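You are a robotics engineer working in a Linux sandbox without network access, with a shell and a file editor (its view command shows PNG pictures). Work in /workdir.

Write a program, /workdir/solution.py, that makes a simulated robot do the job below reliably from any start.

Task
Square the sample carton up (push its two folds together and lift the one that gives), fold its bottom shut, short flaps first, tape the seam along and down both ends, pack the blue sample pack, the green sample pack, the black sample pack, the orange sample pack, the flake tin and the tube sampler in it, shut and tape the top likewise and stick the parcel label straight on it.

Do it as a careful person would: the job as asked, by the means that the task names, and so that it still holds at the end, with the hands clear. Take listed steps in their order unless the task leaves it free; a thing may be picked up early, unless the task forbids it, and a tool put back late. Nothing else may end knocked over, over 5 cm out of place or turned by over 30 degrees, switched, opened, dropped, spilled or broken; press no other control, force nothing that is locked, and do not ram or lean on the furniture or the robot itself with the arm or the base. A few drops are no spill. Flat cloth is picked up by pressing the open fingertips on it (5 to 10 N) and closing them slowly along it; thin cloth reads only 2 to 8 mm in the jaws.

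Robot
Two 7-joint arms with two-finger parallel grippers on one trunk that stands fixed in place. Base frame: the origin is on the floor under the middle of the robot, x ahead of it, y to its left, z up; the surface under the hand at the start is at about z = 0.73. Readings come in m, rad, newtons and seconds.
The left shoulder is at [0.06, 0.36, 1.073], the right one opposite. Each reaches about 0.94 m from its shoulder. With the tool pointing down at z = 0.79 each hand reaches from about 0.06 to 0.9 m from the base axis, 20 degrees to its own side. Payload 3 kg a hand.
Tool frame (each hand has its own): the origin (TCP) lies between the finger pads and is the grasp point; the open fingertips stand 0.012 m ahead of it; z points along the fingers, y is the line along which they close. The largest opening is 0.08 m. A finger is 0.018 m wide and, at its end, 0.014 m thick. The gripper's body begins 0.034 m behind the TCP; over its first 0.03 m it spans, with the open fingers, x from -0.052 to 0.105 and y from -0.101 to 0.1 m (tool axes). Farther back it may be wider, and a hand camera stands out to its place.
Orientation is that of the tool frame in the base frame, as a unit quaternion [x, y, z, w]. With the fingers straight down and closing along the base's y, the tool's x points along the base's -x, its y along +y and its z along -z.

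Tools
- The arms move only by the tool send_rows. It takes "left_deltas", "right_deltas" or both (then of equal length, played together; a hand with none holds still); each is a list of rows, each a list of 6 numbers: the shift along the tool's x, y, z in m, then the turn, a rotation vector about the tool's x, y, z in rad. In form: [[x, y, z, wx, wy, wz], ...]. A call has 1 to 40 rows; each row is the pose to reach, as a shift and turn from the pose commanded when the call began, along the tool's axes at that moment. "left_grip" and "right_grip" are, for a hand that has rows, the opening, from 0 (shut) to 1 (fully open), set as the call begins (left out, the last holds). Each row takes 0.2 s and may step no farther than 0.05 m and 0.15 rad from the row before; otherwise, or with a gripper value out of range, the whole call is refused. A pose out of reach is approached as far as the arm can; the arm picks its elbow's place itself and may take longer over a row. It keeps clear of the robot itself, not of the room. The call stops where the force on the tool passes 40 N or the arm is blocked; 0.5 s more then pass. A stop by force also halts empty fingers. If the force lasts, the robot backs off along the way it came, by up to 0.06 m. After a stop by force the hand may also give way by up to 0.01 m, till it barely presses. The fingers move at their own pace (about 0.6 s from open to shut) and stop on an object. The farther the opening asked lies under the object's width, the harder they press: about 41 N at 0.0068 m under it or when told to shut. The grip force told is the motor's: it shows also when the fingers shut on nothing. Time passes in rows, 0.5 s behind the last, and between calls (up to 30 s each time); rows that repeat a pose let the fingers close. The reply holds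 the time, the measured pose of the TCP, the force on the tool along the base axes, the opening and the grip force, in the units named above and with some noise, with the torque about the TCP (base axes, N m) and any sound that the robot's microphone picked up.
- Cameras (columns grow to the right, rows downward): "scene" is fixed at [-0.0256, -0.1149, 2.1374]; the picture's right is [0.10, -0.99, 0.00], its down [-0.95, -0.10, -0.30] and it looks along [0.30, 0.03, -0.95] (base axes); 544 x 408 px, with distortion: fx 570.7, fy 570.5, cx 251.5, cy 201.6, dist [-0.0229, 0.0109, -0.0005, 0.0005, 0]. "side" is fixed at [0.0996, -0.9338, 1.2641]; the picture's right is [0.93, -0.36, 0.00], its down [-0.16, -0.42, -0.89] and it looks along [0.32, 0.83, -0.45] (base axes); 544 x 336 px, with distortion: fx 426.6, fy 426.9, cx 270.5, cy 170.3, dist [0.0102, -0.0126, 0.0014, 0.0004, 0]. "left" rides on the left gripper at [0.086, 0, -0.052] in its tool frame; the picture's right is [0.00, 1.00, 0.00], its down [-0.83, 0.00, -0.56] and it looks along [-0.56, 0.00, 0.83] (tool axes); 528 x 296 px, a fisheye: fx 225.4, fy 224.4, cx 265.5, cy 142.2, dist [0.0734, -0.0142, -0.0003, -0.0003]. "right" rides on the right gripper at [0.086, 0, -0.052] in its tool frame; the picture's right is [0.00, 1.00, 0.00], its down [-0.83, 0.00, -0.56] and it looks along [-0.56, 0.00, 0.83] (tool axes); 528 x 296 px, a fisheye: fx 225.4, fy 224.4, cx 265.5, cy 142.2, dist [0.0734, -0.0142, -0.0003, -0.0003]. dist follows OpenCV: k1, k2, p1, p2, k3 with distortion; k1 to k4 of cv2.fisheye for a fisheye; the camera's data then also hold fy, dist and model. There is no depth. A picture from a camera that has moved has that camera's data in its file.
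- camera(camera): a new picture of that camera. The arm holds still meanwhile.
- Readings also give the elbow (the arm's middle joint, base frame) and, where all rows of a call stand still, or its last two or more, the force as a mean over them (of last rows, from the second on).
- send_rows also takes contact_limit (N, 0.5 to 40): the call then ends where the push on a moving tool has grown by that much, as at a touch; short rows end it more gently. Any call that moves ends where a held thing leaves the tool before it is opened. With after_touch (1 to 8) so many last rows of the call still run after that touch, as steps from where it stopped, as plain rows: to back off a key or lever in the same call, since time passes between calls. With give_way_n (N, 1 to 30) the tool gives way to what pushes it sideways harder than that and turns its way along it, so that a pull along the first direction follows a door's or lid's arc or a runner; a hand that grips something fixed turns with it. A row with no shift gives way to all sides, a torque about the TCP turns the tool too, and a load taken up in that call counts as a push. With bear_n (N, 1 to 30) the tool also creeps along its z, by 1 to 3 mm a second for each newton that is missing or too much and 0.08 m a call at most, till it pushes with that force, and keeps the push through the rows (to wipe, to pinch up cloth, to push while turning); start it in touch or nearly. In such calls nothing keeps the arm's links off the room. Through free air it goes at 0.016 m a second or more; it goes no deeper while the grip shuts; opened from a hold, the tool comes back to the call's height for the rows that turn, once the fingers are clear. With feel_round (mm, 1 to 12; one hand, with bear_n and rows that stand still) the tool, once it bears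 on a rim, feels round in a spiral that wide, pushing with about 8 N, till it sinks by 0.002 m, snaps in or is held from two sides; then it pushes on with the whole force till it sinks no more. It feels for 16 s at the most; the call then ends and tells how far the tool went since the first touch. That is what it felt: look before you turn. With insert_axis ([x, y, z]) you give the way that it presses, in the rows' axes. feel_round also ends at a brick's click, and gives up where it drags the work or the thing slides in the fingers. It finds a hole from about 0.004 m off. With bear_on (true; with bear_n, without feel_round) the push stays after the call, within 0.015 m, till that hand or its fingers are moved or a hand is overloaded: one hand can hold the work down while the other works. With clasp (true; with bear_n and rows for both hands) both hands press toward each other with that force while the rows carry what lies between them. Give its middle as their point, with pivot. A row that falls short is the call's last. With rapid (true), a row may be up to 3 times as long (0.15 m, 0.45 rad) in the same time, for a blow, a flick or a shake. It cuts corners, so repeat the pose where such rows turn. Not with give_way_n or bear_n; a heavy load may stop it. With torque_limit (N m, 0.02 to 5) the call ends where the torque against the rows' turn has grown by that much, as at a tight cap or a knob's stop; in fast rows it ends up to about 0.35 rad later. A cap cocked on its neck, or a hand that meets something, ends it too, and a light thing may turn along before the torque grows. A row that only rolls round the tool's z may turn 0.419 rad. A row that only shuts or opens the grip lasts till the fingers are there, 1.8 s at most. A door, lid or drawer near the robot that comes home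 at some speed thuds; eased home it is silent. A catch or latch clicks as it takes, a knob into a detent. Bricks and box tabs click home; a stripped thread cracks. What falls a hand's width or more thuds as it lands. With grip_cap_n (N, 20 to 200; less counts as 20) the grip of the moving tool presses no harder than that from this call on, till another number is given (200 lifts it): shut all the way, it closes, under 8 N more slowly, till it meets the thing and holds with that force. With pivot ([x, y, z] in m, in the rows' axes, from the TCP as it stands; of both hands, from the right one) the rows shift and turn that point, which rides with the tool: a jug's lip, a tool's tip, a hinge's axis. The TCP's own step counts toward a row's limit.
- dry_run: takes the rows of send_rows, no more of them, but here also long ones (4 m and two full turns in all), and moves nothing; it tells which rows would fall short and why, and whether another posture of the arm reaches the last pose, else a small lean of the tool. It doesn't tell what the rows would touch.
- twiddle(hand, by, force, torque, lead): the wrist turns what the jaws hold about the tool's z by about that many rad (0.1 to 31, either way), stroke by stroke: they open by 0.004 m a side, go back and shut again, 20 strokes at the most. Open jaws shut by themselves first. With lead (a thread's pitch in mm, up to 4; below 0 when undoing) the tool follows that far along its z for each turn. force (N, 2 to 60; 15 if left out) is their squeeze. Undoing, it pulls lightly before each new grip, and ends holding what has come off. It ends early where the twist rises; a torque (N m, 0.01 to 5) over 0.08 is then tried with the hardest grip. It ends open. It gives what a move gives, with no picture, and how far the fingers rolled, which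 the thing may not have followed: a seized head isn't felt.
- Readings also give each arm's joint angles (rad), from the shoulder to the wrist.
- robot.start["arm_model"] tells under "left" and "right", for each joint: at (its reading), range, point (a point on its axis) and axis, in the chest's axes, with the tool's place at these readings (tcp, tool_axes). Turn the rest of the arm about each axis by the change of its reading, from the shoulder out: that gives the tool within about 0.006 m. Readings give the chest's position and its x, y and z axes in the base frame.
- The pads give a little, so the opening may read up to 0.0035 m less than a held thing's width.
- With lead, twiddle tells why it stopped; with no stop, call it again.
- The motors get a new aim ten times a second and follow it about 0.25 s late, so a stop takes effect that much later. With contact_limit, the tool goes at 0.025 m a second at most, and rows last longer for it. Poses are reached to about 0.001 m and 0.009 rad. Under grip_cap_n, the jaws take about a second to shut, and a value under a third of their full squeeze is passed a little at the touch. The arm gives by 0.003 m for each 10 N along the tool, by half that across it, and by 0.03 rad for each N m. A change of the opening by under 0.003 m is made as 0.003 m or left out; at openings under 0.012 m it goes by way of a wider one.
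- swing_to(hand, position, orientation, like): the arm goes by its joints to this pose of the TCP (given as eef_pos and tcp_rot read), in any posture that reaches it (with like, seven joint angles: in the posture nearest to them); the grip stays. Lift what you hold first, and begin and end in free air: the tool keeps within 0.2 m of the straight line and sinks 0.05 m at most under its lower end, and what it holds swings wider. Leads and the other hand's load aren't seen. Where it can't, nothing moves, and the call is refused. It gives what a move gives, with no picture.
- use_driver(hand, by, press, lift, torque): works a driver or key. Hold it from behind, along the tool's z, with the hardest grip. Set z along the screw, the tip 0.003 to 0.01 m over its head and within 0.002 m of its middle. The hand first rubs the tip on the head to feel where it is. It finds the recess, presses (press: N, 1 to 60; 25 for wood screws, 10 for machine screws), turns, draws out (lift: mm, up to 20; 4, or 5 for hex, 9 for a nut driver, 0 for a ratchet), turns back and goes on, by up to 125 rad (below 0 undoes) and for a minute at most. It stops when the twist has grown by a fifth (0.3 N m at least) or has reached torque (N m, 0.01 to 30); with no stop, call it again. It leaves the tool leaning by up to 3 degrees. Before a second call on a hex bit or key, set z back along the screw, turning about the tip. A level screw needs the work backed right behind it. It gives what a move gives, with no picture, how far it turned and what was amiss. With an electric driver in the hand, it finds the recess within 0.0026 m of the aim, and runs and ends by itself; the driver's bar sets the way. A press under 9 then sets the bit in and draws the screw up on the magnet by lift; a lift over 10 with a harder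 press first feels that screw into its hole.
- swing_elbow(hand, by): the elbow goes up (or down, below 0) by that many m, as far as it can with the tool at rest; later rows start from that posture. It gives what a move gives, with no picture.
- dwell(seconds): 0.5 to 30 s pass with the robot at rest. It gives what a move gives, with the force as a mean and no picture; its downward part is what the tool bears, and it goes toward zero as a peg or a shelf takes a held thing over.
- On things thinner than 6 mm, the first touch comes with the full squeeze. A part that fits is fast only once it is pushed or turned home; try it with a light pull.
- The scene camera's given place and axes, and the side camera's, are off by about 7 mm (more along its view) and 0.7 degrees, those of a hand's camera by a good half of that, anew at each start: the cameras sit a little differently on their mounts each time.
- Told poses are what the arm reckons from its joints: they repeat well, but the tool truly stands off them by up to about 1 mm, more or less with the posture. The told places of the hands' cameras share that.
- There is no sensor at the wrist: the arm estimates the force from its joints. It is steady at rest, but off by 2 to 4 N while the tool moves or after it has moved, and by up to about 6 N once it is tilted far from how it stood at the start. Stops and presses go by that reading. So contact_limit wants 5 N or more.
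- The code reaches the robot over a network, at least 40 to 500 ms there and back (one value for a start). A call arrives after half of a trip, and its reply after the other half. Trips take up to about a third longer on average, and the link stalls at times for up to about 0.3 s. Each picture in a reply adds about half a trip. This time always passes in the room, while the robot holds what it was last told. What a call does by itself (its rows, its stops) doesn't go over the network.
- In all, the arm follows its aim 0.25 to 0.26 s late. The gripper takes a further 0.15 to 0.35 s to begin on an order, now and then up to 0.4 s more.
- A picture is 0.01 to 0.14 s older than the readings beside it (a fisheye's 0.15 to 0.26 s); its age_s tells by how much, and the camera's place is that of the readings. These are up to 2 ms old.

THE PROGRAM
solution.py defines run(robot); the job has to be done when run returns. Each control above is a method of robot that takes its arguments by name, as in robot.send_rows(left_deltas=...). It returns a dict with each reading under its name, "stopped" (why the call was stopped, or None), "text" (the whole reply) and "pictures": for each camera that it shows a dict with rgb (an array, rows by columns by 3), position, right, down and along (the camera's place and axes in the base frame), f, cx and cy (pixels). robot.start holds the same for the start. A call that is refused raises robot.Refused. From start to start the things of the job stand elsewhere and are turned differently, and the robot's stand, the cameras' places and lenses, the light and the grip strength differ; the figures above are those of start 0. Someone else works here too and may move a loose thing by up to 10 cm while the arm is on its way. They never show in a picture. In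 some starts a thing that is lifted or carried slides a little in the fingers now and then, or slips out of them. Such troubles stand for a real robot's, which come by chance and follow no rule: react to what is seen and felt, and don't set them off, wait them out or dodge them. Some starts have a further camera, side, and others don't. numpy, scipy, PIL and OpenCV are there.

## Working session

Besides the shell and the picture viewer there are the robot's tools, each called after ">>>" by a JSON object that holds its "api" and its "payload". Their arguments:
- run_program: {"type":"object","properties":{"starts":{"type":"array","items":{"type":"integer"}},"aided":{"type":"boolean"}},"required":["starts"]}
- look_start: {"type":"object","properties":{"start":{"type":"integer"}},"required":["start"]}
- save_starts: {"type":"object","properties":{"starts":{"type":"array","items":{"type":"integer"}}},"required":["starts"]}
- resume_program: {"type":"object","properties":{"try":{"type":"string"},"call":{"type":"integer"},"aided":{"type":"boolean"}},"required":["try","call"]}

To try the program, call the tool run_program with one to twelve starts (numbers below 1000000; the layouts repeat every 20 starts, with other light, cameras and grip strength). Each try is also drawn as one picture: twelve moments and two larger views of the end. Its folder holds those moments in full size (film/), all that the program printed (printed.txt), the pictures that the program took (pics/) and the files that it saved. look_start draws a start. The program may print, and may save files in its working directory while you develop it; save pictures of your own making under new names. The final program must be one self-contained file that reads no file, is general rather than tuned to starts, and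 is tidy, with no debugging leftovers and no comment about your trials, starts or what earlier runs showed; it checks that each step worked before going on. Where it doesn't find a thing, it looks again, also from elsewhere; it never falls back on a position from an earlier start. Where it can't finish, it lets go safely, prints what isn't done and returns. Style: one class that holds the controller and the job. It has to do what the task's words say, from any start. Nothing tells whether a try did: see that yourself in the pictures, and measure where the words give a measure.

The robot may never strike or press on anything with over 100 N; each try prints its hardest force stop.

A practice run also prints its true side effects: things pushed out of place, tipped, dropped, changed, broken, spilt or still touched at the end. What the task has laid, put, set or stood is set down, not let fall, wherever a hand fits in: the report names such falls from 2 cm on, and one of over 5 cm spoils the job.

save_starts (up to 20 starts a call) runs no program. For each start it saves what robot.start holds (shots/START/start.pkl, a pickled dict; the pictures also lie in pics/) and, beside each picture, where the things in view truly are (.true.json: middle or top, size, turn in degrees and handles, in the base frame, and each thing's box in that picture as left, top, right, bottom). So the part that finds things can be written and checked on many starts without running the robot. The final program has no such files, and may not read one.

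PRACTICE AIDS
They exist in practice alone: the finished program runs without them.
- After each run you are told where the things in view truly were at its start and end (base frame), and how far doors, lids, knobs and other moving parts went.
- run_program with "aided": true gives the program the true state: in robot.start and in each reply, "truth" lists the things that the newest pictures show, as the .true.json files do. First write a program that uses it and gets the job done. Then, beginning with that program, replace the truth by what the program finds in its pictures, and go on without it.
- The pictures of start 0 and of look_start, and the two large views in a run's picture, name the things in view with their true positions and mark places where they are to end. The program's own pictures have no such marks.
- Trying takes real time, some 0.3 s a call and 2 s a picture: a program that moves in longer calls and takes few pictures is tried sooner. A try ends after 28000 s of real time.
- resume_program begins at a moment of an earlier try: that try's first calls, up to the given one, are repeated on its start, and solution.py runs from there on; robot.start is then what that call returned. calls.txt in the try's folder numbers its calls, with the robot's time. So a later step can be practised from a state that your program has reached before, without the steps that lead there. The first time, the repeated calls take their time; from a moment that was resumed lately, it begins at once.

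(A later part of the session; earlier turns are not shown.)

```bash
cd /workdir; cat src/p2_see.py src/p3_find.py
```

```text
    # ------------------------------------------------------------------ seeing

    def read_picture(self, name, picture):
        """A picture with its colours told from the table top's, and a mask of what is free to see."""
        rgb = cv2.GaussianBlur(picture['rgb'].astype(np.float32), (0, 0), 0.6)
        log = np.log(rgb + 8)
        hue = np.dstack([log[..., 0] - log[..., 1], log[..., 2] - log[..., 1]])
        rows, columns = np.indices(hue.shape[:2])
        free = np.ones(hue.shape[:2], bool)
        if name in HANDS:
            aside, below = np.abs(columns - picture['cx']), rows - picture['cy']
            fingers = (below > 0.26 * picture['f']) & (aside > (self.opening(name) - 0.01) * 4.8 * picture['f'])
            if self.reading[name + '_grip_force'] > 1.5 and self.opening(name) > 0.04:
                fingers |= (below > -0.2 * picture['f']) & (aside < 0.42 * picture['f'])
            free = ~fingers & (np.hypot(aside, below) < 1.12 * picture['f'])
        green = free & (np.abs(hue - (-0.16, -0.11)) < (0.11, 0.13)).all(2) & (rgb[..., 1] > 45)
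        if green.mean() > 0.06 or name not in self.table_hue:
            self.table_hue[name] = np.median(hue[green], 0) if green.any() else vec(-0.16, -0.11)
        level = np.median(rgb[..., 1][green]) if green.any() else 110
        return dict(picture, name=name, free=free, hue=(hue - self.table_hue[name]).astype(np.float32),
                    light=log[..., 1] - np.float32(np.log(level + 8)))

    def camera_pose(self, view, mount=None):
        """A camera's place and axes, put right by what is known of how it sits on its mount."""
        mount = self.mount.get(view['name'], np.zeros(6)) if mount is None else mount
        axes = np.column_stack([view['right'], view['down'], view['along']])
        return view['position'] + axes @ mount[:3], axes @ Rotation.from_rotvec(mount[3:]).as_matrix()

    def project(self, view, points, mount=None):
        eye, axes = self.camera_pose(view, mount)
        x, y, z = np.moveaxis((points - eye) @ axes, -1, 0)
        k = view['dist']
        if view.get('model') == 'fisheye':
            radius = np.hypot(x, y) + 1e-12
            angle = np.minimum(np.arctan2(radius, z), 1.5)
            scale = angle * np.polyval([*k[3::-1], 1], angle ** 2) / radius
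        else:
            z = np.maximum(z, 0.01)
            scale = np.polyval([k[1], k[0], 1], (x * x + y * y) / z ** 2) / z
        return np.stack([view['cx'] + view['f'] * x * scale, view['cy'] + view['fy'] * y * scale], -1)

    @staticmethod
    def sample(image, pixels):
        flat = pixels.reshape(-1, pixels.shape[-2], 2).astype(np.float32)
        values = cv2.remap(image.astype(np.float32), flat, None, cv2.INTER_LINEAR)
        return values.reshape(pixels.shape[:-1] + image.shape[2:])

    def values_at(self, views, measure, points):
        """A measure of the pictures at points in the room, and whether any picture shows them."""
        total = seen = 0
        for view in views:
            pixels = self.project(view, points)
            free = self.sample(view['free'], pixels) > 0.99
            total, seen = total + free * self.sample(measure(view), pixels), seen + free
        return total / np.maximum(seen, 1), seen > 0

    @staticmethod
    def hued(view, hue, spread):
        return np.exp(-((view['hue'] - np.float32(hue)) ** 2).sum(2) / (2 * spread ** 2))

    def brown(self, view):
        """1 on card, wood and all that is redder, 0 on the table top."""
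        return np.clip(view['hue'] @ vec(*CARD_HUE) / (vec(*CARD_HUE) ** 2).sum(), 0, 1.2)

    def search(self, views, measure, height, size, around, reach, yaws, step=0.003, rim=0.012, taken=()):
        """The place and turn at which a level rectangle holds most of a measure, and its rim least, away from places taken."""
        span = np.arange(0, reach + np.hypot(*size[:2]) / 2 + rim, step)
        span = np.r_[-span[:0:-1], span]
        grid = np.stack(np.broadcast_arrays(around[0] + span, around[1] + span[:, None], height), -1)
        values, seen = self.values_at(views, measure, grid)
        layers = np.dstack([values * seen, seen]).astype(np.float32)
        inner = tuple(2 * int(s / step / 2) + 1 for s in size[:2])
        outer = tuple(n + 2 * int(round(rim / step)) for n in inner)
        middle, best = len(span) // 2, (-np.inf, None)
        for yaw in yaws:
            turned = cv2.warpAffine(layers, cv2.getRotationMatrix2D((middle, middle), yaw, 1), layers.shape[:2])
            inside = cv2.boxFilter(turned, -1, inner, normalize=False)
            border = cv2.boxFilter(turned, -1, outer, normalize=False) - inside
            score = inside[..., 0] / np.prod(inner) - border[..., 0] / np.maximum(border[..., 1], 1)
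            score[np.hypot(span, span[:, None]) > reach] = -np.inf
            places = around[:2] + heading(yaw)[:2] * span[:, None] + heading(yaw + 90)[:2] * span[:, None, None]
            for place in taken:
                score[np.linalg.norm(places - place[:2], axis=2) < 0.04] = -np.inf
            if score.max() > best[0]:
                best = (score.max(), vec(*places.reshape(-1, 2)[score.argmax()], yaw))
        return best

    def outline_points(self, view, blocks, mount, spacing):
        """Points on the blocks' outline in a view: block, place in it, pixel, and the way out there."""
        owners, places, runs = [], [], []
        for owner, halves in enumerate(blocks[:, 4]):
            for axis in np.flatnonzero(halves > spacing / 2):
                count = int(2 * halves[axis] / spacing)
                edge = [(t, a, b) for t in (2 * np.arange(count) + 1) / count - 1 for a in (-1, 1) for b in (-1, 1)]
                places.append(np.roll(edge, axis, 1))
                owners += [owner] * len(edge)
                runs += [blocks[owner, 1 + axis]] * len(edge)
        owners, places, runs = np.array(owners), np.vstack(places), np.array(runs)
        points = self.block_points(blocks, owners, places)
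        eye = self.camera_pose(view, mount)[0]
        aside = np.cross(unit(points - eye), runs)
        slanted = np.linalg.norm(aside, axis=1) > 0.3
        aside = unit(aside + 1e-9)
        one, other = (meets(eye, points + aside * gap - eye, blocks) for gap in (0.0002, -0.0002))
        aside *= np.where(one, -1, 1)[:, None]
        keep = slanted & (one != other) & ~meets(eye, points + aside * 0.007 - eye, blocks)
        pixels, ahead, beside = (self.project(view, (points + shift)[keep], mount)
                                 for shift in (0, runs * 0.001, aside * 0.001))
        out = unit(ahead - pixels + 1e-12) @ [[0, 1], [-1, 0]]
        out *= np.sign(((beside - pixels) * out).sum(1, keepdims=True))
        return owners[keep], places[keep], pixels, out

    @staticmethod
    def block_points(blocks, owners, places):
        return blocks[owners, 0] + np.einsum('ni,nij->nj', places * blocks[owners, 4], blocks[owners, 1:4])

    def edge_offsets(self, view, image, pixels, out, reach):
        """How far out from each pixel the image steps down, how high the step is, and if it can be seen."""
        offsets = np.arange(-reach - 2, reach + 2.01, 0.5)
        lines = pixels[:, None] + offsets[:, None] * out[:, None]
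        sideways = (out @ [[0, 1], [-1, 0]])[:, None]
        profile, bright = (np.mean([self.sample(layer, lines + sideways * s) for s in (-1.2, 0, 1.2)], 0)
                           for layer in (image, np.exp(view['light'])))
        free = self.sample(view['free'], lines).min(1) > 0.99
        steps, sharp = (sum(line[:, 4 - k:-4 - k] - line[:, 4 + k:len(offsets) - 4 + k] for k in (1, 2, 3, 4)) / 4
                        for line in (profile, profile * bright))
        offsets = offsets[4:-4]
        peak = (steps * np.exp(-(offsets / reach) ** 2 / 2)).argmax(1)
        near = np.abs(offsets - offsets[peak, None]) < 1.6
        # Hue alone puts an edge too far toward its darker side; weighted by brightness it does not.
        weights = near * (np.maximum(sharp - 0.6 * (sharp * near).max(1, keepdims=True), 0) + 1e-6)
        return weights @ offsets / weights.sum(1), (steps * near).max(1), free

    def fit(self, views, measure, shape, start, spread, reaches=(8, 5, 3, 2), spacing=0.008, calibrate=False):
        """Fit the outline of shape(*values) to the edges of a measure of the pictures.

        Gives the values, and the share of the outline in view that lies on such an edge.
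        With calibrate, the cameras' seats on their mounts are fitted too.
        """
        names = sorted({view['name'] for view in views})
        count = len(start)
        prior = np.concatenate([start] + [np.zeros(6) if calibrate else self.mount[name] for name in names])
        spread = np.r_[spread, [0.003, 0.003, 0.007, 0.006, 0.006, 0.006] * len(names) * calibrate]
        values, images, share = prior.copy(), [measure(view) for view in views], 0

        def mount(view, trial):
            return trial[count:].reshape(-1, 6)[names.index(view['name'])]

        for reach in reaches:
            blocks, found, shown = shape(*values[:count]), [], 0
            for view, image in zip(views, images):
                owners, places, pixels, out = self.outline_points(view, blocks, mount(view, values), spacing)
                if len(owners):
                    offsets, heights, free = self.edge_offsets(view, image, pixels, out, reach)
                    good = free & (heights > 0.2)
                    shown += free.sum()
                    found.append((view, owners[good], places[good], (pixels + offsets[:, None] * out)[good], out[good]))
            if sum(len(entry[1]) for entry in found) < 6:
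                return values[:count], 0

            def misses(trial):
                blocks = shape(*trial[:count])
                return np.concatenate([((self.project(view, self.block_points(blocks, owners, places), mount(view, trial))
                                         - edge) * out).sum(1) for view, owners, places, edge, out in found])

            miss = misses(values)
            nudges = np.eye(len(spread), len(values)) * spread[:, None] * 0.01
            slopes = np.column_stack([misses(values + nudge) - miss for nudge in nudges]) * 100
            away, change = (values - prior)[:len(spread)] / spread, np.zeros(len(spread))
            for width in np.geomspace(reach, max(reach / 5, 0.5), 6):
                weighted = slopes.T / (1 + ((miss + slopes @ change) / width) ** 2) ** 2
                change = -np.linalg.solve(weighted @ slopes + np.eye(len(spread)), weighted @ miss + away)
            values[:len(spread)] += change * spread
            share = (np.abs(miss + slopes @ change) < 1.2).sum() / max(shown, 1)
        if calibrate:
            self.mount.update(zip(names, values[count:].reshape(-1, 6)))
        return values[:count], share


    def seek(self, views, measure, shape, start, reach, turns, step=0.01):
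        """Shift and turn shape(x, y, yaw, ...) to where a measure is highest within its outline and lowest without."""
        span = np.arange(-reach, reach + 1e-6, step)
        shifts = np.array([(x, y, 0) for x in span for y in span if np.hypot(x, y) <= reach + 1e-6])
        scores = np.zeros((len(turns), len(shifts)))
        for view, (row, turn) in product(views, enumerate(turns)):
            blocks = shape(*start[:2], start[2] + turn, *start[3:])
            owners, places, _, out = self.outline_points(view, blocks, None, 0.025)
            if len(owners):
                pixels = self.project(view, self.block_points(blocks, owners, places) + shifts[:, None])
                for gap in (-6, -2.5, 2.5, 6):
                    free = self.sample(view['free'], pixels + out * gap) * self.sample(view['free'], pixels - out * gap)
                    scores[row] -= np.sign(gap) * (free * self.sample(measure(view), pixels + out * gap)).mean(1)
        row, column = np.unravel_index(scores.argmax(), scores.shape)
        return start + np.r_[shifts[column, :2], turns[row], np.zeros(len(start) - 3)]

    # ------------------------------------------------------------------ finding things

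    @staticmethod
    def painted(view, *paints):
        """1 where the nearest of the known colours is one of these."""
        if 'paints' not in view:
            apart = (np.dstack([view['hue'], view['light']])[:, :, None] - np.float32([*PAINTS.values()])) * (1, 1, 0.25)
            nearness = np.exp(-(apart ** 2).sum(3) / 0.03) + 1e-30
            view['paints'] = dict(zip(PAINTS, np.moveaxis(nearness / nearness.sum(2, keepdims=True), 2, 0)))
        return sum(view['paints'][paint] for paint in set(paints))

    def foreign(self, view):
        """1 on whatever has neither the table top's colour nor that of wood and card."""
        return 1 - np.maximum(self.hued(view, CARD_HUE, 0.13), self.hued(view, (0, 0), 0.07))

    def red(self, view):
        return np.clip((view['hue'][..., 0] - 0.45) / 0.3, 0, 1) * np.clip((view['hue'][..., 1] + 0.35) / 0.2, 0, 1)

    def white(self, view):
        return np.clip(view['light'] / 0.4, 0, 1.2) * self.hued(view, WHITE_HUE, 0.2)

    def picture(self, hand):
        return self.read_picture(hand, self.call('camera', camera=hand)['pictures'][hand])

    def look(self, targets, azimuths, tilt, distance):
        """Views of a target for each hand that has one, from the first side that is well within reach (mirrored for the right hand)."""
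        def build(azimuth):
            return {hand: [viewpoint(target, azimuth * OUTWARD[hand][1], tilt, distance)] for hand, target in targets.items()}

        self.begin(build, zip(azimuths), 0.08)
        return [self.picture(hand) for hand in targets]

    def find_flat_carton(self, views, around, reach):
        """Middle of the lower long wall and the turn toward the fold that gives, or None."""
        size = (LENGTH + WIDTH + CARD, WALL + 2 * FLAP)
        score, (x, y, yaw) = self.search(views, self.brown, TABLE + 0.008, size, around, reach, range(0, 180, 3), 0.005, 0.015)
        if score < 0.45:
            return None
        # The slit between the upper flaps lies nearer to the fold that stays.
        slits = np.array([[[vec(x, y, TABLE + 0.008) + spin(Z, yaw + turn) @ (along, across, 0)
                            for across in np.r_[-0.12:-0.06:0.005, 0.06:0.12:0.005]]
                           for along in np.arange(-0.05, -0.02, 0.001)] for turn in (0, 180)])
        light = self.values_at(views, lambda view: view['light'], slits)[0].mean(2)
        yaw += 180 * (light.min(1) - np.median(light, 1)).argmin()
        return vec(*(vec(x, y, 0) - heading(yaw) * WIDTH / 2)[:2], wrap(yaw), 2)

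    def find_board(self, views, around):
        def covered(view):
            return 1 - self.hued(view, (0, 0), 0.1)

        guess = self.search(views, covered, TABLE + BOARD[2], BOARD, around, 0.15, range(0, 180, 3), 0.005, 0.015)[1]
        return self.fit(views, covered, flat_blocks(TABLE, BOARD), guess, (0.005, 0.005, 3), (5, 3, 2))[0]

    def find_goods(self, views, item, around, reach, foot=None):
        """Place and turn of one of the goods and the height that it lies at, or None. Down in the carton, it is harder to make out."""
        name, size, paint, least, _ = item
        sure = 0.7 if foot else 1

        def looks(view):
            return self.painted(view, paint, 'white') + self.painted(view, paint) * 0.15 / least * (paint != 'white')

        taken = [place for other, place in self.goods.items() if other != name and place is not None]
        score, guess = self.search(views, looks, (foot or TABLE + BOARD[2]) + size[2], size, around, reach, range(0, 180, 5),
                                   rim=0.009, taken=taken)
        on_board = meets(vec(*guess[:2], 1), -Z[None], flat_blocks(TABLE, BOARD)(*self.places['board']))[0]
        foot = foot or TABLE + BOARD[2] * on_board
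        place, share = self.fit(views, self.foreign, flat_blocks(foot, size), guess, (0.005, 0.005, 4), (4, 3, 2), 0.005)
        top = vec(*place[:2], foot + size[2]) + np.array(list(product(*np.outer(size[:2], np.linspace(-0.45, 0.45, 12)), [0]))) @ spin(Z, -place[2])
        marked = self.values_at(views, lambda view: self.painted(view, paint), top)[0].mean()
        self.note(name, place, score, share, marked)
        return np.r_[place, foot] if score > 0.58 * sure and share > 0.45 * sure and marked > least * sure else None

    def find_gun(self, views, around, reach):
        """Place of the red disc on the tape gun's roll and the gun's turn, or None."""
        score, guess = self.search(views, self.red, GUN_LEVEL + 0.023, (0.055, 0.055), around, reach, (0,), rim=0.02)
        guess = self.seek(views, self.red, gun_blocks, guess, 0.005, range(-180, 180, 6), 0.005)
        place, share = self.fit(views, self.red, gun_blocks, guess, (0.01, 0.01, 5), (6, 4, 3, 2), 0.006)
        self.note('gun', place, score, share)
        return place if score > 0.4 and share > 0.4 else None

    def find_label(self, views, around, reach, height=FEEDER, yaw=0):
        """Place of the label's middle and its turn, or None."""
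        score, guess = self.search(views, self.white, TABLE + height, LABEL, around, reach, yaw + np.arange(-45, 46, 3))
        place, share = self.fit(views, self.white, flat_blocks(TABLE + height, (*LABEL, 0.0004)), guess,
                                (0.005, 0.005, 4), (4, 3, 2), 0.005)
        self.note('label', place, score, share)
        return place if score > 0.4 and share > 0.4 else None

    def find_leaflet(self, views, around):
        guess = self.seek(views, self.white, leaflet_blocks, vec(*around[:2], 0), 0.15, range(-20, 21, 4), 0.0125)
        return self.fit(views, self.white, leaflet_blocks, guess, (0.02, 0.02, 5), (6, 4, 3), 0.015)[0]

    def note(self, *items):
        pass
```

```bash
cd /workdir; cat src/p4_job.py
```

```text
    # ------------------------------------------------------------------ surveying

    def survey(self):
        """Find the flat carton, fit the hand cameras' seats on its outline, and find what stands around it."""
        for ahead in (0.47, 0.38, 0.58):
            self.approach({hand: [(vec(ahead, 0, 1.23) + OUTWARD[hand] * 0.22, lean(X, 15, -X))] for hand in HANDS}, 0.08)
            above = [self.picture(hand) for hand in HANDS]
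            guess = self.find_flat_carton(above, vec(ahead + 0.08, -0.05), 0.3)
            if guess is None:
                continue
            middle = vec(*guess[:2], TABLE) + heading(guess[2]) * WIDTH / 2
            views = self.look({hand: middle + OUTWARD[hand] * 0.27 for hand in HANDS}, (180, 150, 120, 90), 0, 0.3)
            views += self.look(dict.fromkeys(HANDS, middle), (98, 125), 0, 0.42)
            carton, share = self.fit(views, self.brown, carton_shape, guess, (0.02, 0.02, 5, 0.01), (9, 6, 4, 3, 2, 2), calibrate=True)
            self.note('flat', carton, share, self.mount)
            self.places = {'board': self.find_board(above[:1] + views[:1], middle + Y * 0.3),
                           'gun': self.find_gun(views[1::2], middle - Y * 0.25, 0.2),
                           'label': self.find_label(above[1:] + views[1:2], middle - Y * 0.42, 0.2)}
            if share > 0.6 and all(place is not None for place in self.places.values()):
                self.places['leaflet'] = self.find_leaflet(above, vec(self.places['board'][0] + 0.225, middle[1] + 0.05))
                self.note(self.places)
                self.carton = self.former = carton
                return self.mark_things()

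    def mark_things(self):
        """Put blocks round the things that the arms have to keep clear of."""
        gun, label = self.places['gun'], self.places['label']
        self.things.update(
            board=flat_blocks(TABLE, (*BOARD[:2], 0.04))(*self.places['board']),
            gun=np.array([level_block(*gun[:2], gun[2] + turn, TABLE, (0.102, 0.06, 0.055)) for turn in (0, 60, 120)]
                         + [level_block(*(gun - spin(Z, gun[2]) @ (0.04, 0.026, 0))[:2], gun[2], TABLE, (0.3, 0.04, 0.045))]),
            feeder=flat_blocks(TABLE, (0.14, 0.12, FEEDER))(*(label + heading(label[2]) * 0.02)),
            leaflet=leaflet_blocks(*self.places['leaflet'], 0.15))

    def choose_place(self, stages, yaws, from_board=0.25):
        """Where between the board and the gun the carton is to stand, and how turned, for every stage to be within reach."""
        board, gun = self.places['board'], self.places['gun']
        feet = [vec(x, y, TABLE) for x in board[0] + np.arange(-0.075, 0.07, 0.025)
                for y in np.arange(board[1] - from_board, gun[1] + 0.2, -0.025)]
        ring = np.array([heading(angle) * 0.147 + Z * 0.035 for angle in range(0, 360, 10)])
        places = list(product([foot for foot in feet if self.clearance(foot + ring).min() > 0.005], yaws))
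        if not places:
            raise RuntimeError('there is no room for the carton')
        plans, room, log = [stages(foot, heading(yaw)) for foot, yaw in places], np.ones(len(places)), []
        kept = np.arange(len(places))
        while (options := [next(plans[index], None) for index in kept])[0]:
            rooms = self.rate_plans(sum(options, []), alone=True)[0].reshape(len(kept), -1).max(1)
            room[kept] = np.minimum(room[kept], rooms) + 0.02 * rooms
            log.append(dict(zip(kept, rooms)))
            kept = kept[np.argsort(-room[kept])][:max(8, int(min(len(kept) * 0.6, (room[kept] > 0.1).sum())))]
        self.note('places', len(places), places[kept[0]], np.array([l[kept[0]] for l in log]).round(1))
        foot, yaw = places[kept[0]]
        return vec(*foot[:2], yaw)

    # ------------------------------------------------------------------ watching the carton

    def carton_axes(self):
        """The middle of the standing carton's rim, and the directions along and across its seam."""
        along = heading(self.carton[2])
        return vec(*self.carton[:2], TABLE + self.carton[RIM]), along, np.cross(Z, along)

    def expect(self, part, value):
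        """The next moves are to change the carton so; the next look tells whether they did."""
        self.former, self.carton = self.carton, self.carton.copy()
        self.carton[part] = value

    def fit_carton(self, views, guess, turns=range(-24, 25, 6)):
        """Fit the carton where it is expected and, if it is not there, wherever it may have been moved."""
        spread = (0.01, 0.01, 4, 3, 10, 10, 10, 10, 1e-6) if len(guess) > RIM else (0.01, 0.01, 4, 8 if guess[CORNER] > 5 else 0.01)
        fit = partial(self.fit, views, self.brown, carton_shape, spread=spread, reaches=(10, 6, 4, 3, 2))
        fits = [fit(guess)]
        if fits[0][1] < 0.6:
            fits.append(fit(self.seek(views, self.brown, carton_shape, guess, 0.13, turns)))
        self.note('carton', *[part for pair in fits for part in pair])
        return max(fits, key=itemgetter(1))

    def see_carton(self):
        """Look at the carton with the empty hands, and from other sides if it is not made out."""
        hands = [hand for hand in HANDS if hand not in self.held]
        for attempt in range(3):
            middle = carton_shape(*self.carton)[:, 0].mean(0)
            self.views = self.look(dict.fromkeys(hands, middle), (120, 90, 150, 60)[attempt:], 0, 0.38 + 0.03 * attempt)
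            values, share = self.fit_carton(self.views, self.carton, range(-90, 90, 6))
            if self.former is not self.carton:
                before, rival = self.fit_carton(self.views, self.former)
                values, share = (before, rival) if rival > share + 0.05 else (values, share)
            if share > 0.45:
                self.carton = self.former = values
                return
        raise RuntimeError('the carton was not found')

    def confirm_carton(self, hands):
        """Just before the hands come down: a look from where they are, in case the carton has been moved."""
        self.views = [self.picture(hand) for hand in hands]
        values, share = self.fit_carton(self.views, self.carton)
        if share > 0.55 and np.linalg.norm(values[:2] - self.carton[:2]) > 0.012:
            self.expect(slice(3), values[:3])
            raise RuntimeError('the carton has been moved')
        return values if share > 0.6 else self.carton

    def is_at(self, place, within=0.012):
        """Whether the carton's middle, and its ends as to their turn, are so near to where they would be at the place."""
        turn = np.radians(wrap(self.carton[2] - place[2], 180))
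        return max(np.linalg.norm(self.carton[:2] - place[:2]), abs(turn) * LENGTH * 0.6) < within

    # ------------------------------------------------------------------ setting the carton up

    def make_room(self):
        """Slide the flat carton, if need be, till the hands fit in at both folds. Tells which hand pushes, and its tilt."""
        def gap(lying, points):
            return self.clearance(vec(*lying[:2], TABLE + 0.02) + points @ spin(Z, -lying[2])).min()

        def best(places, enough, least):
            return self.rank(lambda *variant: {hand: way[2::4] + way[13::2] for hand, way in squaring_plan(*variant).items()},
                             product(places, HANDS[::-1], (12, -12)), enough=enough, least=least)[0]

        for least in (0.2, 0.2, 0, -0.3):
            if gap(self.carton, FINGER_ROOM) > 0.001:
                with suppress(RuntimeError):
                    return best([self.carton], 0.25, least)[1:]
            places = [slid(self.carton, *slide) for slide in SLIDES]
            self.drag(best([place for place in places if gap(place, FLAT_ROOM) > 0.003], 0.5, -0.5)[0])
        raise RuntimeError('there is no room at the folds')

    def drag(self, goal):
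        """Press on the middle of the flat carton and slide it to the goal."""
        def build(hand, turn):
            start, end = (pressing(carton_shape(*place)[[0, 6], 0].mean(0), heading(place[2] + turn), 0, 1) for place in (self.carton, goal))
            return {hand: start + end[1:]}

        (hand, way), = self.begin(build, product(HANDS, (90, 270, 0, 180)), 0.08).items()
        self.confirm_carton([hand])
        self.move({hand: way[1:2]})
        self.bear(hand, 8)
        self.expect(slice(3), goal[:3])
        self.move({hand: [shifted(way[2], Z * (self.aim[hand][0] - way[1][0]))]}, step=0.006, turn=0.04, rest=1, bear_n=8)
        self.shift(hand, Z * 0.05)
        self.see_carton()

    def square_up(self):
        """Push the folds together, lift the one that gives, and bend the creases on till the carton stays square."""
        pusher, tilt = self.make_room()
        stop, along, plan = OTHER[pusher], heading(self.carton[2]), squaring_plan(self.carton, pusher, tilt)
        self.approach(plan, {pusher: 0, stop: 0.064})
        self.confirm_carton(HANDS)
        self.move(portion(plan, 1, 2), rest=1)
        if self.move(portion(plan, 2, 3), step=0.006, contact_limit=7):
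            raise RuntimeError('something lies beside a fold')
        self.expect(CORNER, 40)
        self.move(portion(plan, 3, 4), step=0.004, rest=1)
        self.move(portion(plan, 4, -2), step=0.008)
        self.bear(pusher, 24)
        top = plan[stop][-2]
        self.move({stop: [shifted(self.aim[stop], Z * 0.02 - along * 0.008), shifted(top, Z * 0.03 - along * 0.19), shifted(top, Z * 0.03)]})
        self.move({stop: [shifted(top, Z * 0.003)]}, 0 if round(along[0]) else None, 0.006)
        self.bear(stop, 22)
        self.move({pusher: [shifted(self.aim[pusher], Z * 0.01 + along * 0.01), plan[pusher][-1]]})
        self.carton[:2] = (top[0] + along * 0.017)[:2]
        self.overbend(stop, 99)

    def overbend(self, hand, corner):
        """With the fingertips on the upper wall, bend the carton on as far as it goes, and let it spring back."""
        def way(angles, lifts):
            return [shifted(start, (along * np.cos(angle) + Z * np.sin(angle) - slant) * WIDTH + Z * lift)
                    for angle, lift in zip(np.radians(angles), lifts)]

        start, along = self.aim[hand], heading(self.carton[2])
        slant = along * np.cos(np.radians(corner)) + Z * np.sin(np.radians(corner))
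        self.expect(CORNER, 90)
        self.move({hand: way(np.linspace(corner, 135, 6), np.linspace(0, 0.001, 6))}, step=0.008)
        self.call('dwell', seconds=10)
        self.move({hand: way((128, 120, 110, 100, 100), (0.002, 0.004, 0.007, 0.01, 0.06))}, step=0.01)
        self.see_carton()

    def stand_up(self):
        """Stand the squared carton on its top flaps where every later step is within reach."""
        self.station = self.choose_place(partial(station_stages, self.carton), range(15, 70, 5))
        foot, along = vec(*self.station[:2], TABLE), heading(self.station[2])
        (hand, way), = self.begin(partial(stand_up_plan, self.carton, foot, along), PINCHES, 0.032).items()
        self.confirm_carton([hand])
        self.move({hand: way[1:2]})
        self.move({hand: way[2:3]}, step=0.015, rest=1)
        if self.squeeze(hand, 0) < 0.001:
            raise RuntimeError('the flap was not caught')
        self.carton = vec(*self.station, 90, 0, 0, 0, 0, HIGH_RIM)
        self.move({hand: way[3:-1]}, step=0.025, turn=0.1)
        self.move({hand: way[-1:]}, step=0.008, rest=1)
        self.squeeze(hand, 0.032)
        self.shift(hand, -self.aim[hand][1][:, 2] * 0.05)
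        self.see_carton()

    # ------------------------------------------------------------------ folding

    def work_astride(self, flaps, points, seconds, leave, angle=None, goal=None, apart=0):
        """Both hands go through the points at the long flaps or the short ones, stay so long and leave by other points.

        The flaps should then rest at the angle. With a goal, the hands slide the carton there before they leave.
        """
        def build(side, *stages):
            plans = [astride(vec(*place[:2], TABLE + self.carton[RIM]), heading(place[2] + side), points, apart) for place, points in stages]
            return {hand: [pose for plan in plans for pose in plan[hand]] for hand in HANDS}

        start = self.carton[:3].copy()
        goal = start if goal is None or self.is_at(goal) else vec(*goal[:2], start[2] + wrap(goal[2] - start[2], 180))
        slide = [(place, points[-1:]) for place in np.linspace(start, goal, 6)[1:] if goal is not start]
        stages = (start, points), *slide, (goal, leave)
        side, = self.rank(lambda side: build(side, *stages), zip((90, 270) if flaps is LONG else (0, 180)))[0]
        plan = build(side, stages[0])
        self.approach(build(side, *stages), 0 if apart else 0.048)
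        self.confirm_carton(HANDS)
        self.expect(flaps, self.carton[flaps] if angle is None else angle)
        self.move(portion(plan, 1, 2), step=0.02)
        self.move(portion(plan, 2), step=0.008)
        self.call('dwell', seconds=seconds)
        if slide:
            self.carton[:3] = goal
            self.move(build(side, *slide), step=0.008, turn=0.05, rest=1)
        self.move(build(side, stages[-1]), step=0.025)
        self.see_carton()

    def spread_flaps(self, flaps, goal=None):
        """Bend the long flaps or the short ones out of the way."""
        half = (WIDTH if flaps is LONG else LENGTH) / 2
        self.work_astride(flaps, spreading(half), 1, [(half + 0.05, 0.13, 20)], -58, goal)

    def fold_short_flaps(self):
        """Bend the short flaps of the empty carton in so far that they stay down."""
        self.work_astride(SHORT, closing(LENGTH / 2, 0.028, 15) + [(0.074, -0.034, 15)], 10, [(0.08, 0.02, 15), (0.15, 0.13, 10)], 80)

    def fold_long_flaps(self):
        """Where the long flaps meet the edges of the short ones, these slip down only if they are given time."""
        points = closing(WIDTH / 2, 0.088, 30)
        points[5:8] = *np.linspace(points[5], points[6], 45), *np.linspace(points[6], points[7], 30)
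        self.work_astride(LONG, points, 10, CLOSED_FLAPS_LEFT, 45, self.station, 10)

    def fold_top(self):
        """Fold the short flaps in, and hold them down on the goods while the long ones go over them."""
        if self.carton[SHORT].max() > 0:
            self.spread_flaps(LONG, self.station)
        elif not self.is_at(self.station):
            self.work_astride(LONG, FLAP_HOLD, 0.5, FLAP_HOLD[:1], goal=self.station)
        rim, along, across = self.carton_axes()
        end, side, holder = self.rank(partial(folding_plan, rim, along, across), FOLDS)[0]
        plan = astride(rim, along * end * OUTWARD[holder][1], closing(LENGTH / 2, 0.088, 15) + [(0.074, -0.004, 15)])
        self.approach(plan, 0.048)
        self.confirm_carton(HANDS)
        self.move(portion(plan, 1, 2), step=0.02)
        self.move(portion(plan, 2), step=0.008)
        self.carton[SHORT] = 55
        self.call('dwell', seconds=8)
        self.expect(LONG, 45)
        for hand, way, grip, step, force in long_flap_stages(rim, along, across, end, side, holder):
            self.move({hand: way}, grip, step)
            if force:
                self.bear(hand, force)
        self.call('dwell', seconds=10)
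        self.move(astride(rim, across * side * OUTWARD[holder][1], CLOSED_FLAPS_LEFT), step=0.02)
        self.see_carton()
```

```bash
cd /workdir; cat src/p4b_tape.py src/p4c_pack.py src/p6_run.py
```

```text
    # ------------------------------------------------------------------ taping

    def take_gun(self):
        """Look at the tape gun from over its handle, take it and lift it."""
        for _ in range(4):
            grip = gun_grip(self.places['gun'])
            self.approach({'right': [shifted(grip, Z * 0.13), shifted(grip, Z * 0.05)]}, 0.048)
            place = self.find_gun([self.picture('right')], self.places['gun'], 0.13)
            if place is None:
                place = self.find_gun(self.look({'right': grip[0]}, (180, 150, 210), 0, 0.45), self.places['gun'], 0.35)
            if place is None:
                continue
            self.places['gun'] = place
            self.mark_things()
            if np.linalg.norm(gun_grip(place)[0] - grip[0]) > 0.015:
                continue
            grip = gun_grip(place)
            self.move({'right': [shifted(grip, Z * 0.04), grip]}, step=0.015, rest=2)
            if abs(self.squeeze('right', 0) - 0.022) < 0.004:
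                self.places.setdefault('gun home', place)
                self.held['right'], self.seat = 'gun', SEAT
                del self.things['gun']
                self.shift('right', Z * 0.05, step=0.01)
                self.shift('right', Z * 0.3, step=0.03)
                return
            self.squeeze('right', 0.048)
            self.shift('right', Z * 0.1)
        raise RuntimeError('the tape gun could not be taken')

    def put_gun_back(self):
        grip = gun_grip(self.places['gun home'], self.seat)
        self.approach({'right': [shifted(grip, Z * 0.35), shifted(grip, Z * 0.1)]})
        self.move({'right': [shifted(grip, Z * 0.05), shifted(grip, Z * 0.03)]}, step=0.03, rest=2)
        self.move({'right': [shifted(grip, -Z * 0.002)]}, step=0.0016, contact_limit=6)
        self.release('right', 0.048)
        self.shift('right', Z * 0.13)
        self.places['gun'] = self.places.pop('gun home')
        self.mark_things()

    def lean_on(self, plan, holds):
        """The left hand goes over the carton, to come down in one of the ways that leave room for the gun. Gives the low pose."""
        def build(*hold):
            pose = plan(*hold)['left'][0]
            return {'left': [shifted(pose, Z * 0.1), pose]}

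        return self.begin(build, self.rank(plan, holds), 0.078, ('right',))['left'][1]

    def hold_shut(self, low, angles):
        """The left fingers follow the long flaps down through these angles: fingers that slid on them would drag the carton."""
        for angle in np.radians(angles):
            width = WIDTH - 2 * (0.068 * np.sin(angle) - CARD * np.cos(angle))
            self.move({'left': [shifted(low, Z * (0.068 * np.cos(angle) - 0.002))]}, width, 0.015)
        self.bear('left', 22)

    def see_seam(self):
        """Tell from the left hand's picture, as it holds the flaps shut, just where the carton and its seam are."""
        views = [self.picture('left')]
        self.expect(slice(4, 8), 90)
        self.carton = self.fit(views, self.brown, carton_shape, self.carton, (0.01, 0.01, 4) + (1e-6,) * 6, (24, 16, 10, 6, 4, 3, 2))[0]
        rim, along, across = self.carton_axes()
        ends, part = np.array(list(product(np.arange(-0.015, 0.0151, 0.0005), repeat=2))), np.linspace(0, 1, 45)[:, None]
        lines = rim + Z * CARD + along * (part - 0.5) * 0.21 + across * (ends @ np.c_[1 - part, part].T)[..., None]
        light = self.values_at(views, lambda view: view['light'] - cv2.blur(view['light'], (9, 9)), lines)[0].mean(1)
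        near, far = ends[light.argmin()]
        self.note('seam', self.carton, near, far, light.min())
        if light.min() < -0.06:
            self.carton[:3] += (*across[:2] * (near + far) / 2, np.degrees((far - near) / 0.21))
        self.note('seam', self.carton)

    def stand_back(self, across):
        self.move({'left': [shifted(self.aim['left'], Z * 0.03), shifted(self.aim['left'], Z * 0.08 + across * 0.08)]})
        self.park('left')

    def roll(self, points, step=0.006, leg=None, sound='rip'):
        """Take the gun through points of its stroke. A leg of the taping counts as done once its sound is heard."""
        rim, along, _ = self.carton_axes()
        self.sounds = ''
        self.move({'right': stroke(rim, along, points, self.seat)}, step=step, turn=0.04)
        if sound in self.sounds:
            self.untaped.discard(leg)
        return sound in self.sounds

    def feel_roller(self):
        """Touch a flap beside the seam with the roller, to learn how far it stands out of the hand."""
        rim, along, across = self.carton_axes()
        high, low = stroke(rim - across * 0.045, along, [(0.095, 0.034, 80), (0.095, -0.006, 80)], self.seat)
        self.move({'right': [shifted(high, Z * 0.03), high]}, step=0.02, rest=3)
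        free = self.force('right')[2]
        if not self.move({'right': [low]}, step=0.002, contact_limit=6):
            raise RuntimeError('the roller did not meet the carton')
        height = self.pose('right')[0][2] - low[0][2] - 0.006 + (self.force('right')[2] - free) * 0.00005
        self.note('roller', height - CARD - 0.0125)
        self.seat = shifted(self.seat, X * (CARD + 0.0125 - height))
        self.roll([(0.12, 0.04, 85), (0.15, 0.03, 88)], 0.02)

    def tape_seam(self):
        """Run the tape up the far end, along the seam and down the near end while the left hand steadies the carton."""
        if not self.is_at(self.station, 0.03):
            self.fold_long_flaps()
        self.park('left')
        self.take_gun()
        self.see_carton()
        rim, along, across = self.carton_axes()
        self.park('left')
        self.approach({'right': stroke(rim, along, FAR_END[:2] + SEAM + NEAR_END[-1:])})
        low = self.lean_on(partial(far_end_plan, rim, along), FAR_END_HOLDS)
        self.confirm_carton(['left'])
        self.hold_shut(low, range(40, 90, 8))
        self.see_seam()
        self.feel_roller()
        self.roll(FAR_END[1:2], 0.025)
        self.roll(FAR_END[2:3], 0.004, 'far end')
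        self.roll(FAR_END[3:4], 0.006, 'far end')
        if 'far end' in self.untaped:
            raise RuntimeError('the tape did not take at the far end')
        self.roll(FAR_END[4:7], 0.003)
        self.roll(FAR_END[7:])
        self.stand_back(across)
        self.roll(SEAM, 0.006, 'seam')
        self.hold_shut(self.lean_on(partial(near_end_plan, *self.carton_axes()[:2]), NEAR_END_HOLDS), (60, 88))
        self.roll(NEAR_END[:2], 0.003)
        self.roll(NEAR_END[2:4], 0.003)
        self.roll(NEAR_END[4:5], 0.003)
        self.roll(NEAR_END[5:], 0.006, 'near end')
        for point in CUT:
            if self.roll([point], 0.006, 'cut', 'snap'):
                break
        self.roll([(-0.16, -0.05, 48)], 0.01)
        self.roll([(-0.16, 0.1, 55)], 0.025)
        self.stand_back(across)
        self.put_gun_back()
        self.see_carton()

    def sees_tape(self):
        """Whether the last views show the tape along the seam: where it does not gleam, it is less blue than the card."""
        rim, along, across = self.carton_axes()
        grid = rim + Z * CARD + along * np.linspace(-0.1, 0.1, 21)[:, None, None] + across * vec(-0.05, -0.01, 0.01, 0.05)[:, None]
        tints = [self.sample(view['hue'][..., 1], self.project(view, grid)) @ (0.5, -0.5, -0.5, 0.5) for view in self.views]
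        self.note('tape', np.max(tints, 0).round(2))
        return np.percentile(np.max(tints, 0), 70) > 0.15

    def is_taped(self):
        return not self.untaped and self.sees_tape()

    # ------------------------------------------------------------------ turning over

    def turn_over(self):
        """Slide the carton round till its long walls face the hands, clasp it between them and roll it over."""
        place = self.choose_place(turning_stages, (0, -10, 10))
        if not self.is_at(place, 0.03):
            self.work_astride(SHORT, TOP_HOLD, 0.5, TOP_HOLD[:1], goal=place)
        rim, _, across = self.carton_axes()
        plan = turn_over_plan(rim - Z * HIGH_RIM, across * np.sign(across[1]))
        self.approach({hand: [shifted(way[0], Z * 0.15), *way] for hand, way in plan.items()}, 0.056)
        self.move(portion(plan, 0, 2), step=0.02)
        self.move(portion(plan, 2, 3), step=0.004, rest=10, bear_n=10, clasp=True)
        self.move(portion(plan, 3, 4), step=0.006, bear_n=10, clasp=True)
        self.move(portion(plan, 4, 10), step=0.015, turn=0.08, bear_n=10, clasp=True)
        self.move(portion(plan, 10, -2), step=0.015, turn=0.08, bear_n=10, clasp=True)
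        self.move(portion(plan, -2, -1), step=0.005, rest=1, bear_n=10, clasp=True)
        self.move(portion(plan, -1), step=0.01)
        self.move({hand: [shifted(way[-1], Z * 0.2)] for hand, way in plan.items()})
        self.see_carton()
        if not self.sees_tape():
            self.carton[4:] = 0, 0, 0, 0, LOW_RIM
            self.untaped = set(LEGS)

    # ------------------------------------------------------------------ packing

    def open_for_packing(self):
        """Spread the top flaps, at a place where the long ones do not hang over the goods."""
        self.spread_flaps(LONG, self.choose_place(packing_stages, range(15, 65, 10), 0.35))

    def see_goods(self, items, around, distance=0.33):
        """Look down on a place and find goods there."""
        views = self.look({'left': vec(*around[:2], TABLE)}, (110, 145, 180), -30, distance)
        for item in items:
            self.goods[item[0]] = self.find_goods(views, item, around, 0.75 * distance)

    def grip_gently(self, width, press):
        """The goods crush in a full grip, or when the jaws meet them at speed: close on them in small steps."""
        for spare in (0.0064, 0.0032, 0):
            self.squeeze('left', width - press + spare)
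        return self.reading['left_grip_force'] > 1.5

    def take_goods(self, index):
        """Look at one of the goods from over it, take it and lift it."""
        def grip(turn, *heights):
            x, y, yaw, level = self.goods[name]
            return {'left': gripping(vec(x, y, level + size[2]), heading(yaw + turn), heights)}

        name, size, *_, press = item = GOODS[index]
        self.park('right')
        if not self.goods:
            self.see_goods(GOODS[::-1], self.places['board'])
        for attempt in range(7):
            known = self.goods[name]
            if known is None:
                self.see_goods([item], self.places['board'] - Y * 0.07 * attempt, 0.33 + 0.02 * attempt)
                continue
            turns = sorted((0, 180), key=lambda turn: abs(wrap(known[2] + turn - 135)))
            turn, = self.rank(lambda turn: grip(turn, 0.12, -BITE, 0.21), zip(turns), enough=0.3)[0]
            self.approach(grip(turn, 0.12, -BITE, 0.21), 0.08)
            place = self.goods[name] = self.find_goods([self.picture('left')], item, known, 0.12)
            if place is None:
                continue
            place[2] = known[2] + wrap(place[2] - known[2], 180)
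            if np.linalg.norm(place[:2] - known[:2]) > 0.025 or abs(place[2] - known[2]) > 15:
                continue
            self.move(grip(turn, 0.02), size[1] + 0.018, 0.03, rest=1)
            if not self.move(grip(turn, -BITE), step=0.005, contact_limit=8) and self.grip_gently(size[1], press):
                self.held['left'], way, self.goods[name] = name, grip(turn, 0.01, 0.21), None
                self.move(portion(way, 0, 1), step=0.008)
                self.move(portion(way, 1), step=0.03)
                return
            self.squeeze('left', size[1] + 0.018)
            self.shift('left', Z * 0.1)
        raise RuntimeError(f'the {name} could not be taken')

    def over_stack(self, index):
        """Bring the left hand over a stack and make sure of the carton's place. Gives the way down."""
        def way():
            rim, along, _ = self.carton_axes()
            return packing_way(rim - Z * LOW_RIM, along, index)

        self.approach({'left': way()})
        self.carton = self.former = self.confirm_carton(['left'])
        return way()

    def pack(self, index):
        """Put one of the goods on its stack."""
        if 'left' not in self.held:
            self.take_goods(index)
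        way = self.over_stack(index)
        self.move({'left': way[1:2]}, step=0.03, rest=1)
        self.move({'left': way[2:]}, step=0.005, contact_limit=7)
        self.note('short', self.pose('left')[0] - way[-1][0])
        self.release('left', GOODS[index][1][1] + 0.013)
        self.move({'left': way[2::-1]}, step=0.025)

    def is_packed(self, index):
        """Look into the carton for one of the goods."""
        if 'left' in self.held:
            return False
        self.over_stack(index)
        return self.find_goods(self.views, GOODS[index], self.carton, 0.075, TABLE + 2 * CARD + PACK[2] * (index // 2)) is not None

    # ------------------------------------------------------------------ labelling

    def take_label(self):
        """Look at the label on its feeder, pinch its free end and peel it off."""
        for attempt in range(3):
            around = vec(*self.places['label'][:2], TABLE + FEEDER)
            place = self.find_label(self.look({'right': around}, (270, 225, 180), -25, 0.22 + 0.08 * attempt), around, 0.12)
            if place is not None:
                break
        else:
            raise RuntimeError('the label was not found')
        self.places['label'] = place
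        self.wrist_roll, = self.rank(partial(label_pinch, place), zip(LABEL_ROLLS), enough=0.3)[0]
        plan = label_pinch(place, self.wrist_roll)
        self.approach(plan, 0.04)
        self.move(portion(plan, 1, 2), step=0.02, rest=1)
        self.move(portion(plan, 2, 3), step=0.008, rest=1)
        self.move(portion(plan, 3, 4), step=0.005, rest=1)
        self.squeeze('right', 0)
        self.move(portion(plan, 4), step=0.008)
        if self.find_label([self.picture('right')], place, 0.03) is not None:
            raise RuntimeError('the label was not caught')
        self.held['right'] = 'label'

    def lay_label(self):
        """Set the label's hanging end on the carton's top beside the seam, and lay the rest down after it."""
        self.park('left')
        if 'right' not in self.held:
            self.take_label()
        self.see_carton()
        self.park('left')
        rim, along, across = self.carton_axes()
        plan = self.begin(lambda end, side: label_arc(rim + Z * CARD + across * side * LABEL_ASIDE, along * end, self.wrist_roll),
                          product((1, -1), (-1, 1)))
        self.confirm_carton(['right'])
        self.move(portion(plan, 1, 2), step=0.02, rest=5)
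        self.move(portion(plan, 2, 3), step=0.005, rest=2)
        self.move(portion(plan, 3, -1), step=0.008)
        self.move(portion(plan, -1), step=0.002, contact_limit=6)
        self.release('right', 0.014)
        self.shift('right', self.aim['right'][1][:, 2] * -0.07, step=0.006)
        self.see_carton()

    def label_on_carton(self):
        """Place and turn of the label in the last views of the carton, or None."""
        return self.find_label(self.views, self.carton, 0.09, LOW_RIM + CARD, self.carton[2])

    def press_label(self):
        """Press the label down from end to end with the fingertips."""
        def build(hand, turn):
            ways = [pressing(vec(x, y, TABLE + LOW_RIM + CARD) + heading(yaw) * ahead, heading(yaw + turn), 0, 1) for ahead in (0.04, 0, -0.04)]
            return {hand: [ways[0][0]] + [way[1] for way in ways]}

        x, y, yaw = self.label_on_carton()
        (hand, way), = self.begin(build, product(HANDS[::-1], (180, 0)), 0.035).items()
        for pose in way[1:]:
            self.move({hand: [shifted(pose, Z * 0.03), pose]}, step=0.02)
            self.bear(hand, 8)
            self.shift(hand, Z * 0.035, step=0.01)
        self.see_carton()

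    def is_labelled(self):
        place = self.label_on_carton()
        return place is not None and abs(wrap(place[2] - self.carton[2], 180)) < 6

    # ------------------------------------------------------------------ the job

    def steps(self):
        """Each step of the job: its name, how it is done, and how to tell that it worked."""
        def flaps_between(flaps, low, high):
            return lambda: low < self.carton[flaps].min() and self.carton[flaps].max() < high

        return [
            ('finding the things', self.survey, lambda: self.carton is not None),
            ('squaring the carton up', self.square_up, lambda: self.carton[CORNER] > 75),
            ('standing it up', self.stand_up, lambda: len(self.carton) > RIM),
            ('spreading the long bottom flaps', lambda: self.spread_flaps(LONG, self.station), flaps_between(LONG, -135, -25)),
            ('folding the short bottom flaps', self.fold_short_flaps, flaps_between(SHORT, 45, 135)),
            ('folding the long bottom flaps', self.fold_long_flaps, flaps_between(LONG, 25, 135)),
            ('taping the bottom', self.tape_seam, self.is_taped),
            ('turning the carton over', self.turn_over, lambda: self.carton[RIM] < WALL + FLAP / 2),
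            ('spreading the long top flaps', self.open_for_packing, flaps_between(LONG, -135, -25)),
            ('spreading the short top flaps', partial(self.spread_flaps, SHORT), flaps_between(SHORT, -135, -25)),
            *((f'packing the {name}', partial(self.pack, index), partial(self.is_packed, index)) for index, (name, *_) in enumerate(GOODS)),
            ('shutting the top', self.fold_top, flaps_between(LONG, 25, 135)),
            ('taping the top', self.tape_seam, self.is_taped),
            ('laying the label on', self.lay_label, lambda: self.label_on_carton() is not None),
            ('pressing the label down straight', self.press_label, self.is_labelled)]

    def back_off(self):
        """Bring the hands clear, with the gun put back. A hand that holds nothing of the job opens."""
        self.aim = {hand: self.pose(hand) for hand in HANDS}
        for hand in HANDS:
            with suppress(*self.troubles):
                grip = None if hand in self.held else min(self.opening(hand) + 0.015, 0.08)
                self.shift(hand, Z * 0.06 - self.aim[hand][1][:, 2] * 0.02, grip=grip, step=0.012)
        for hand in HANDS:
            with suppress(*self.troubles):
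                self.put_gun_back() if self.held.get(hand) == 'gun' else self.park(hand)

    def attempt(self, name, step, worked):
        """Do a step till it has worked. After a trouble, back off and look at the carton anew."""
        for _ in range(4):
            try:
                step()
            except self.troubles as trouble:
                print(f'Trouble in {name}: {trouble}')
                self.note('TROUBLE', name, trouble)
                self.back_off()
                if self.carton is not None:
                    with suppress(*self.troubles):
                        self.see_carton()
            with suppress(*self.troubles):
                if worked():
                    return True
        return False

    def run(self):
        steps = self.steps()
        while steps and self.attempt(*steps[0]):
            del steps[0]
        self.back_off()
        print('Not done: ' + ', '.join(name for name, *_ in steps) if steps else 'The parcel is packed, taped and labelled.')
```

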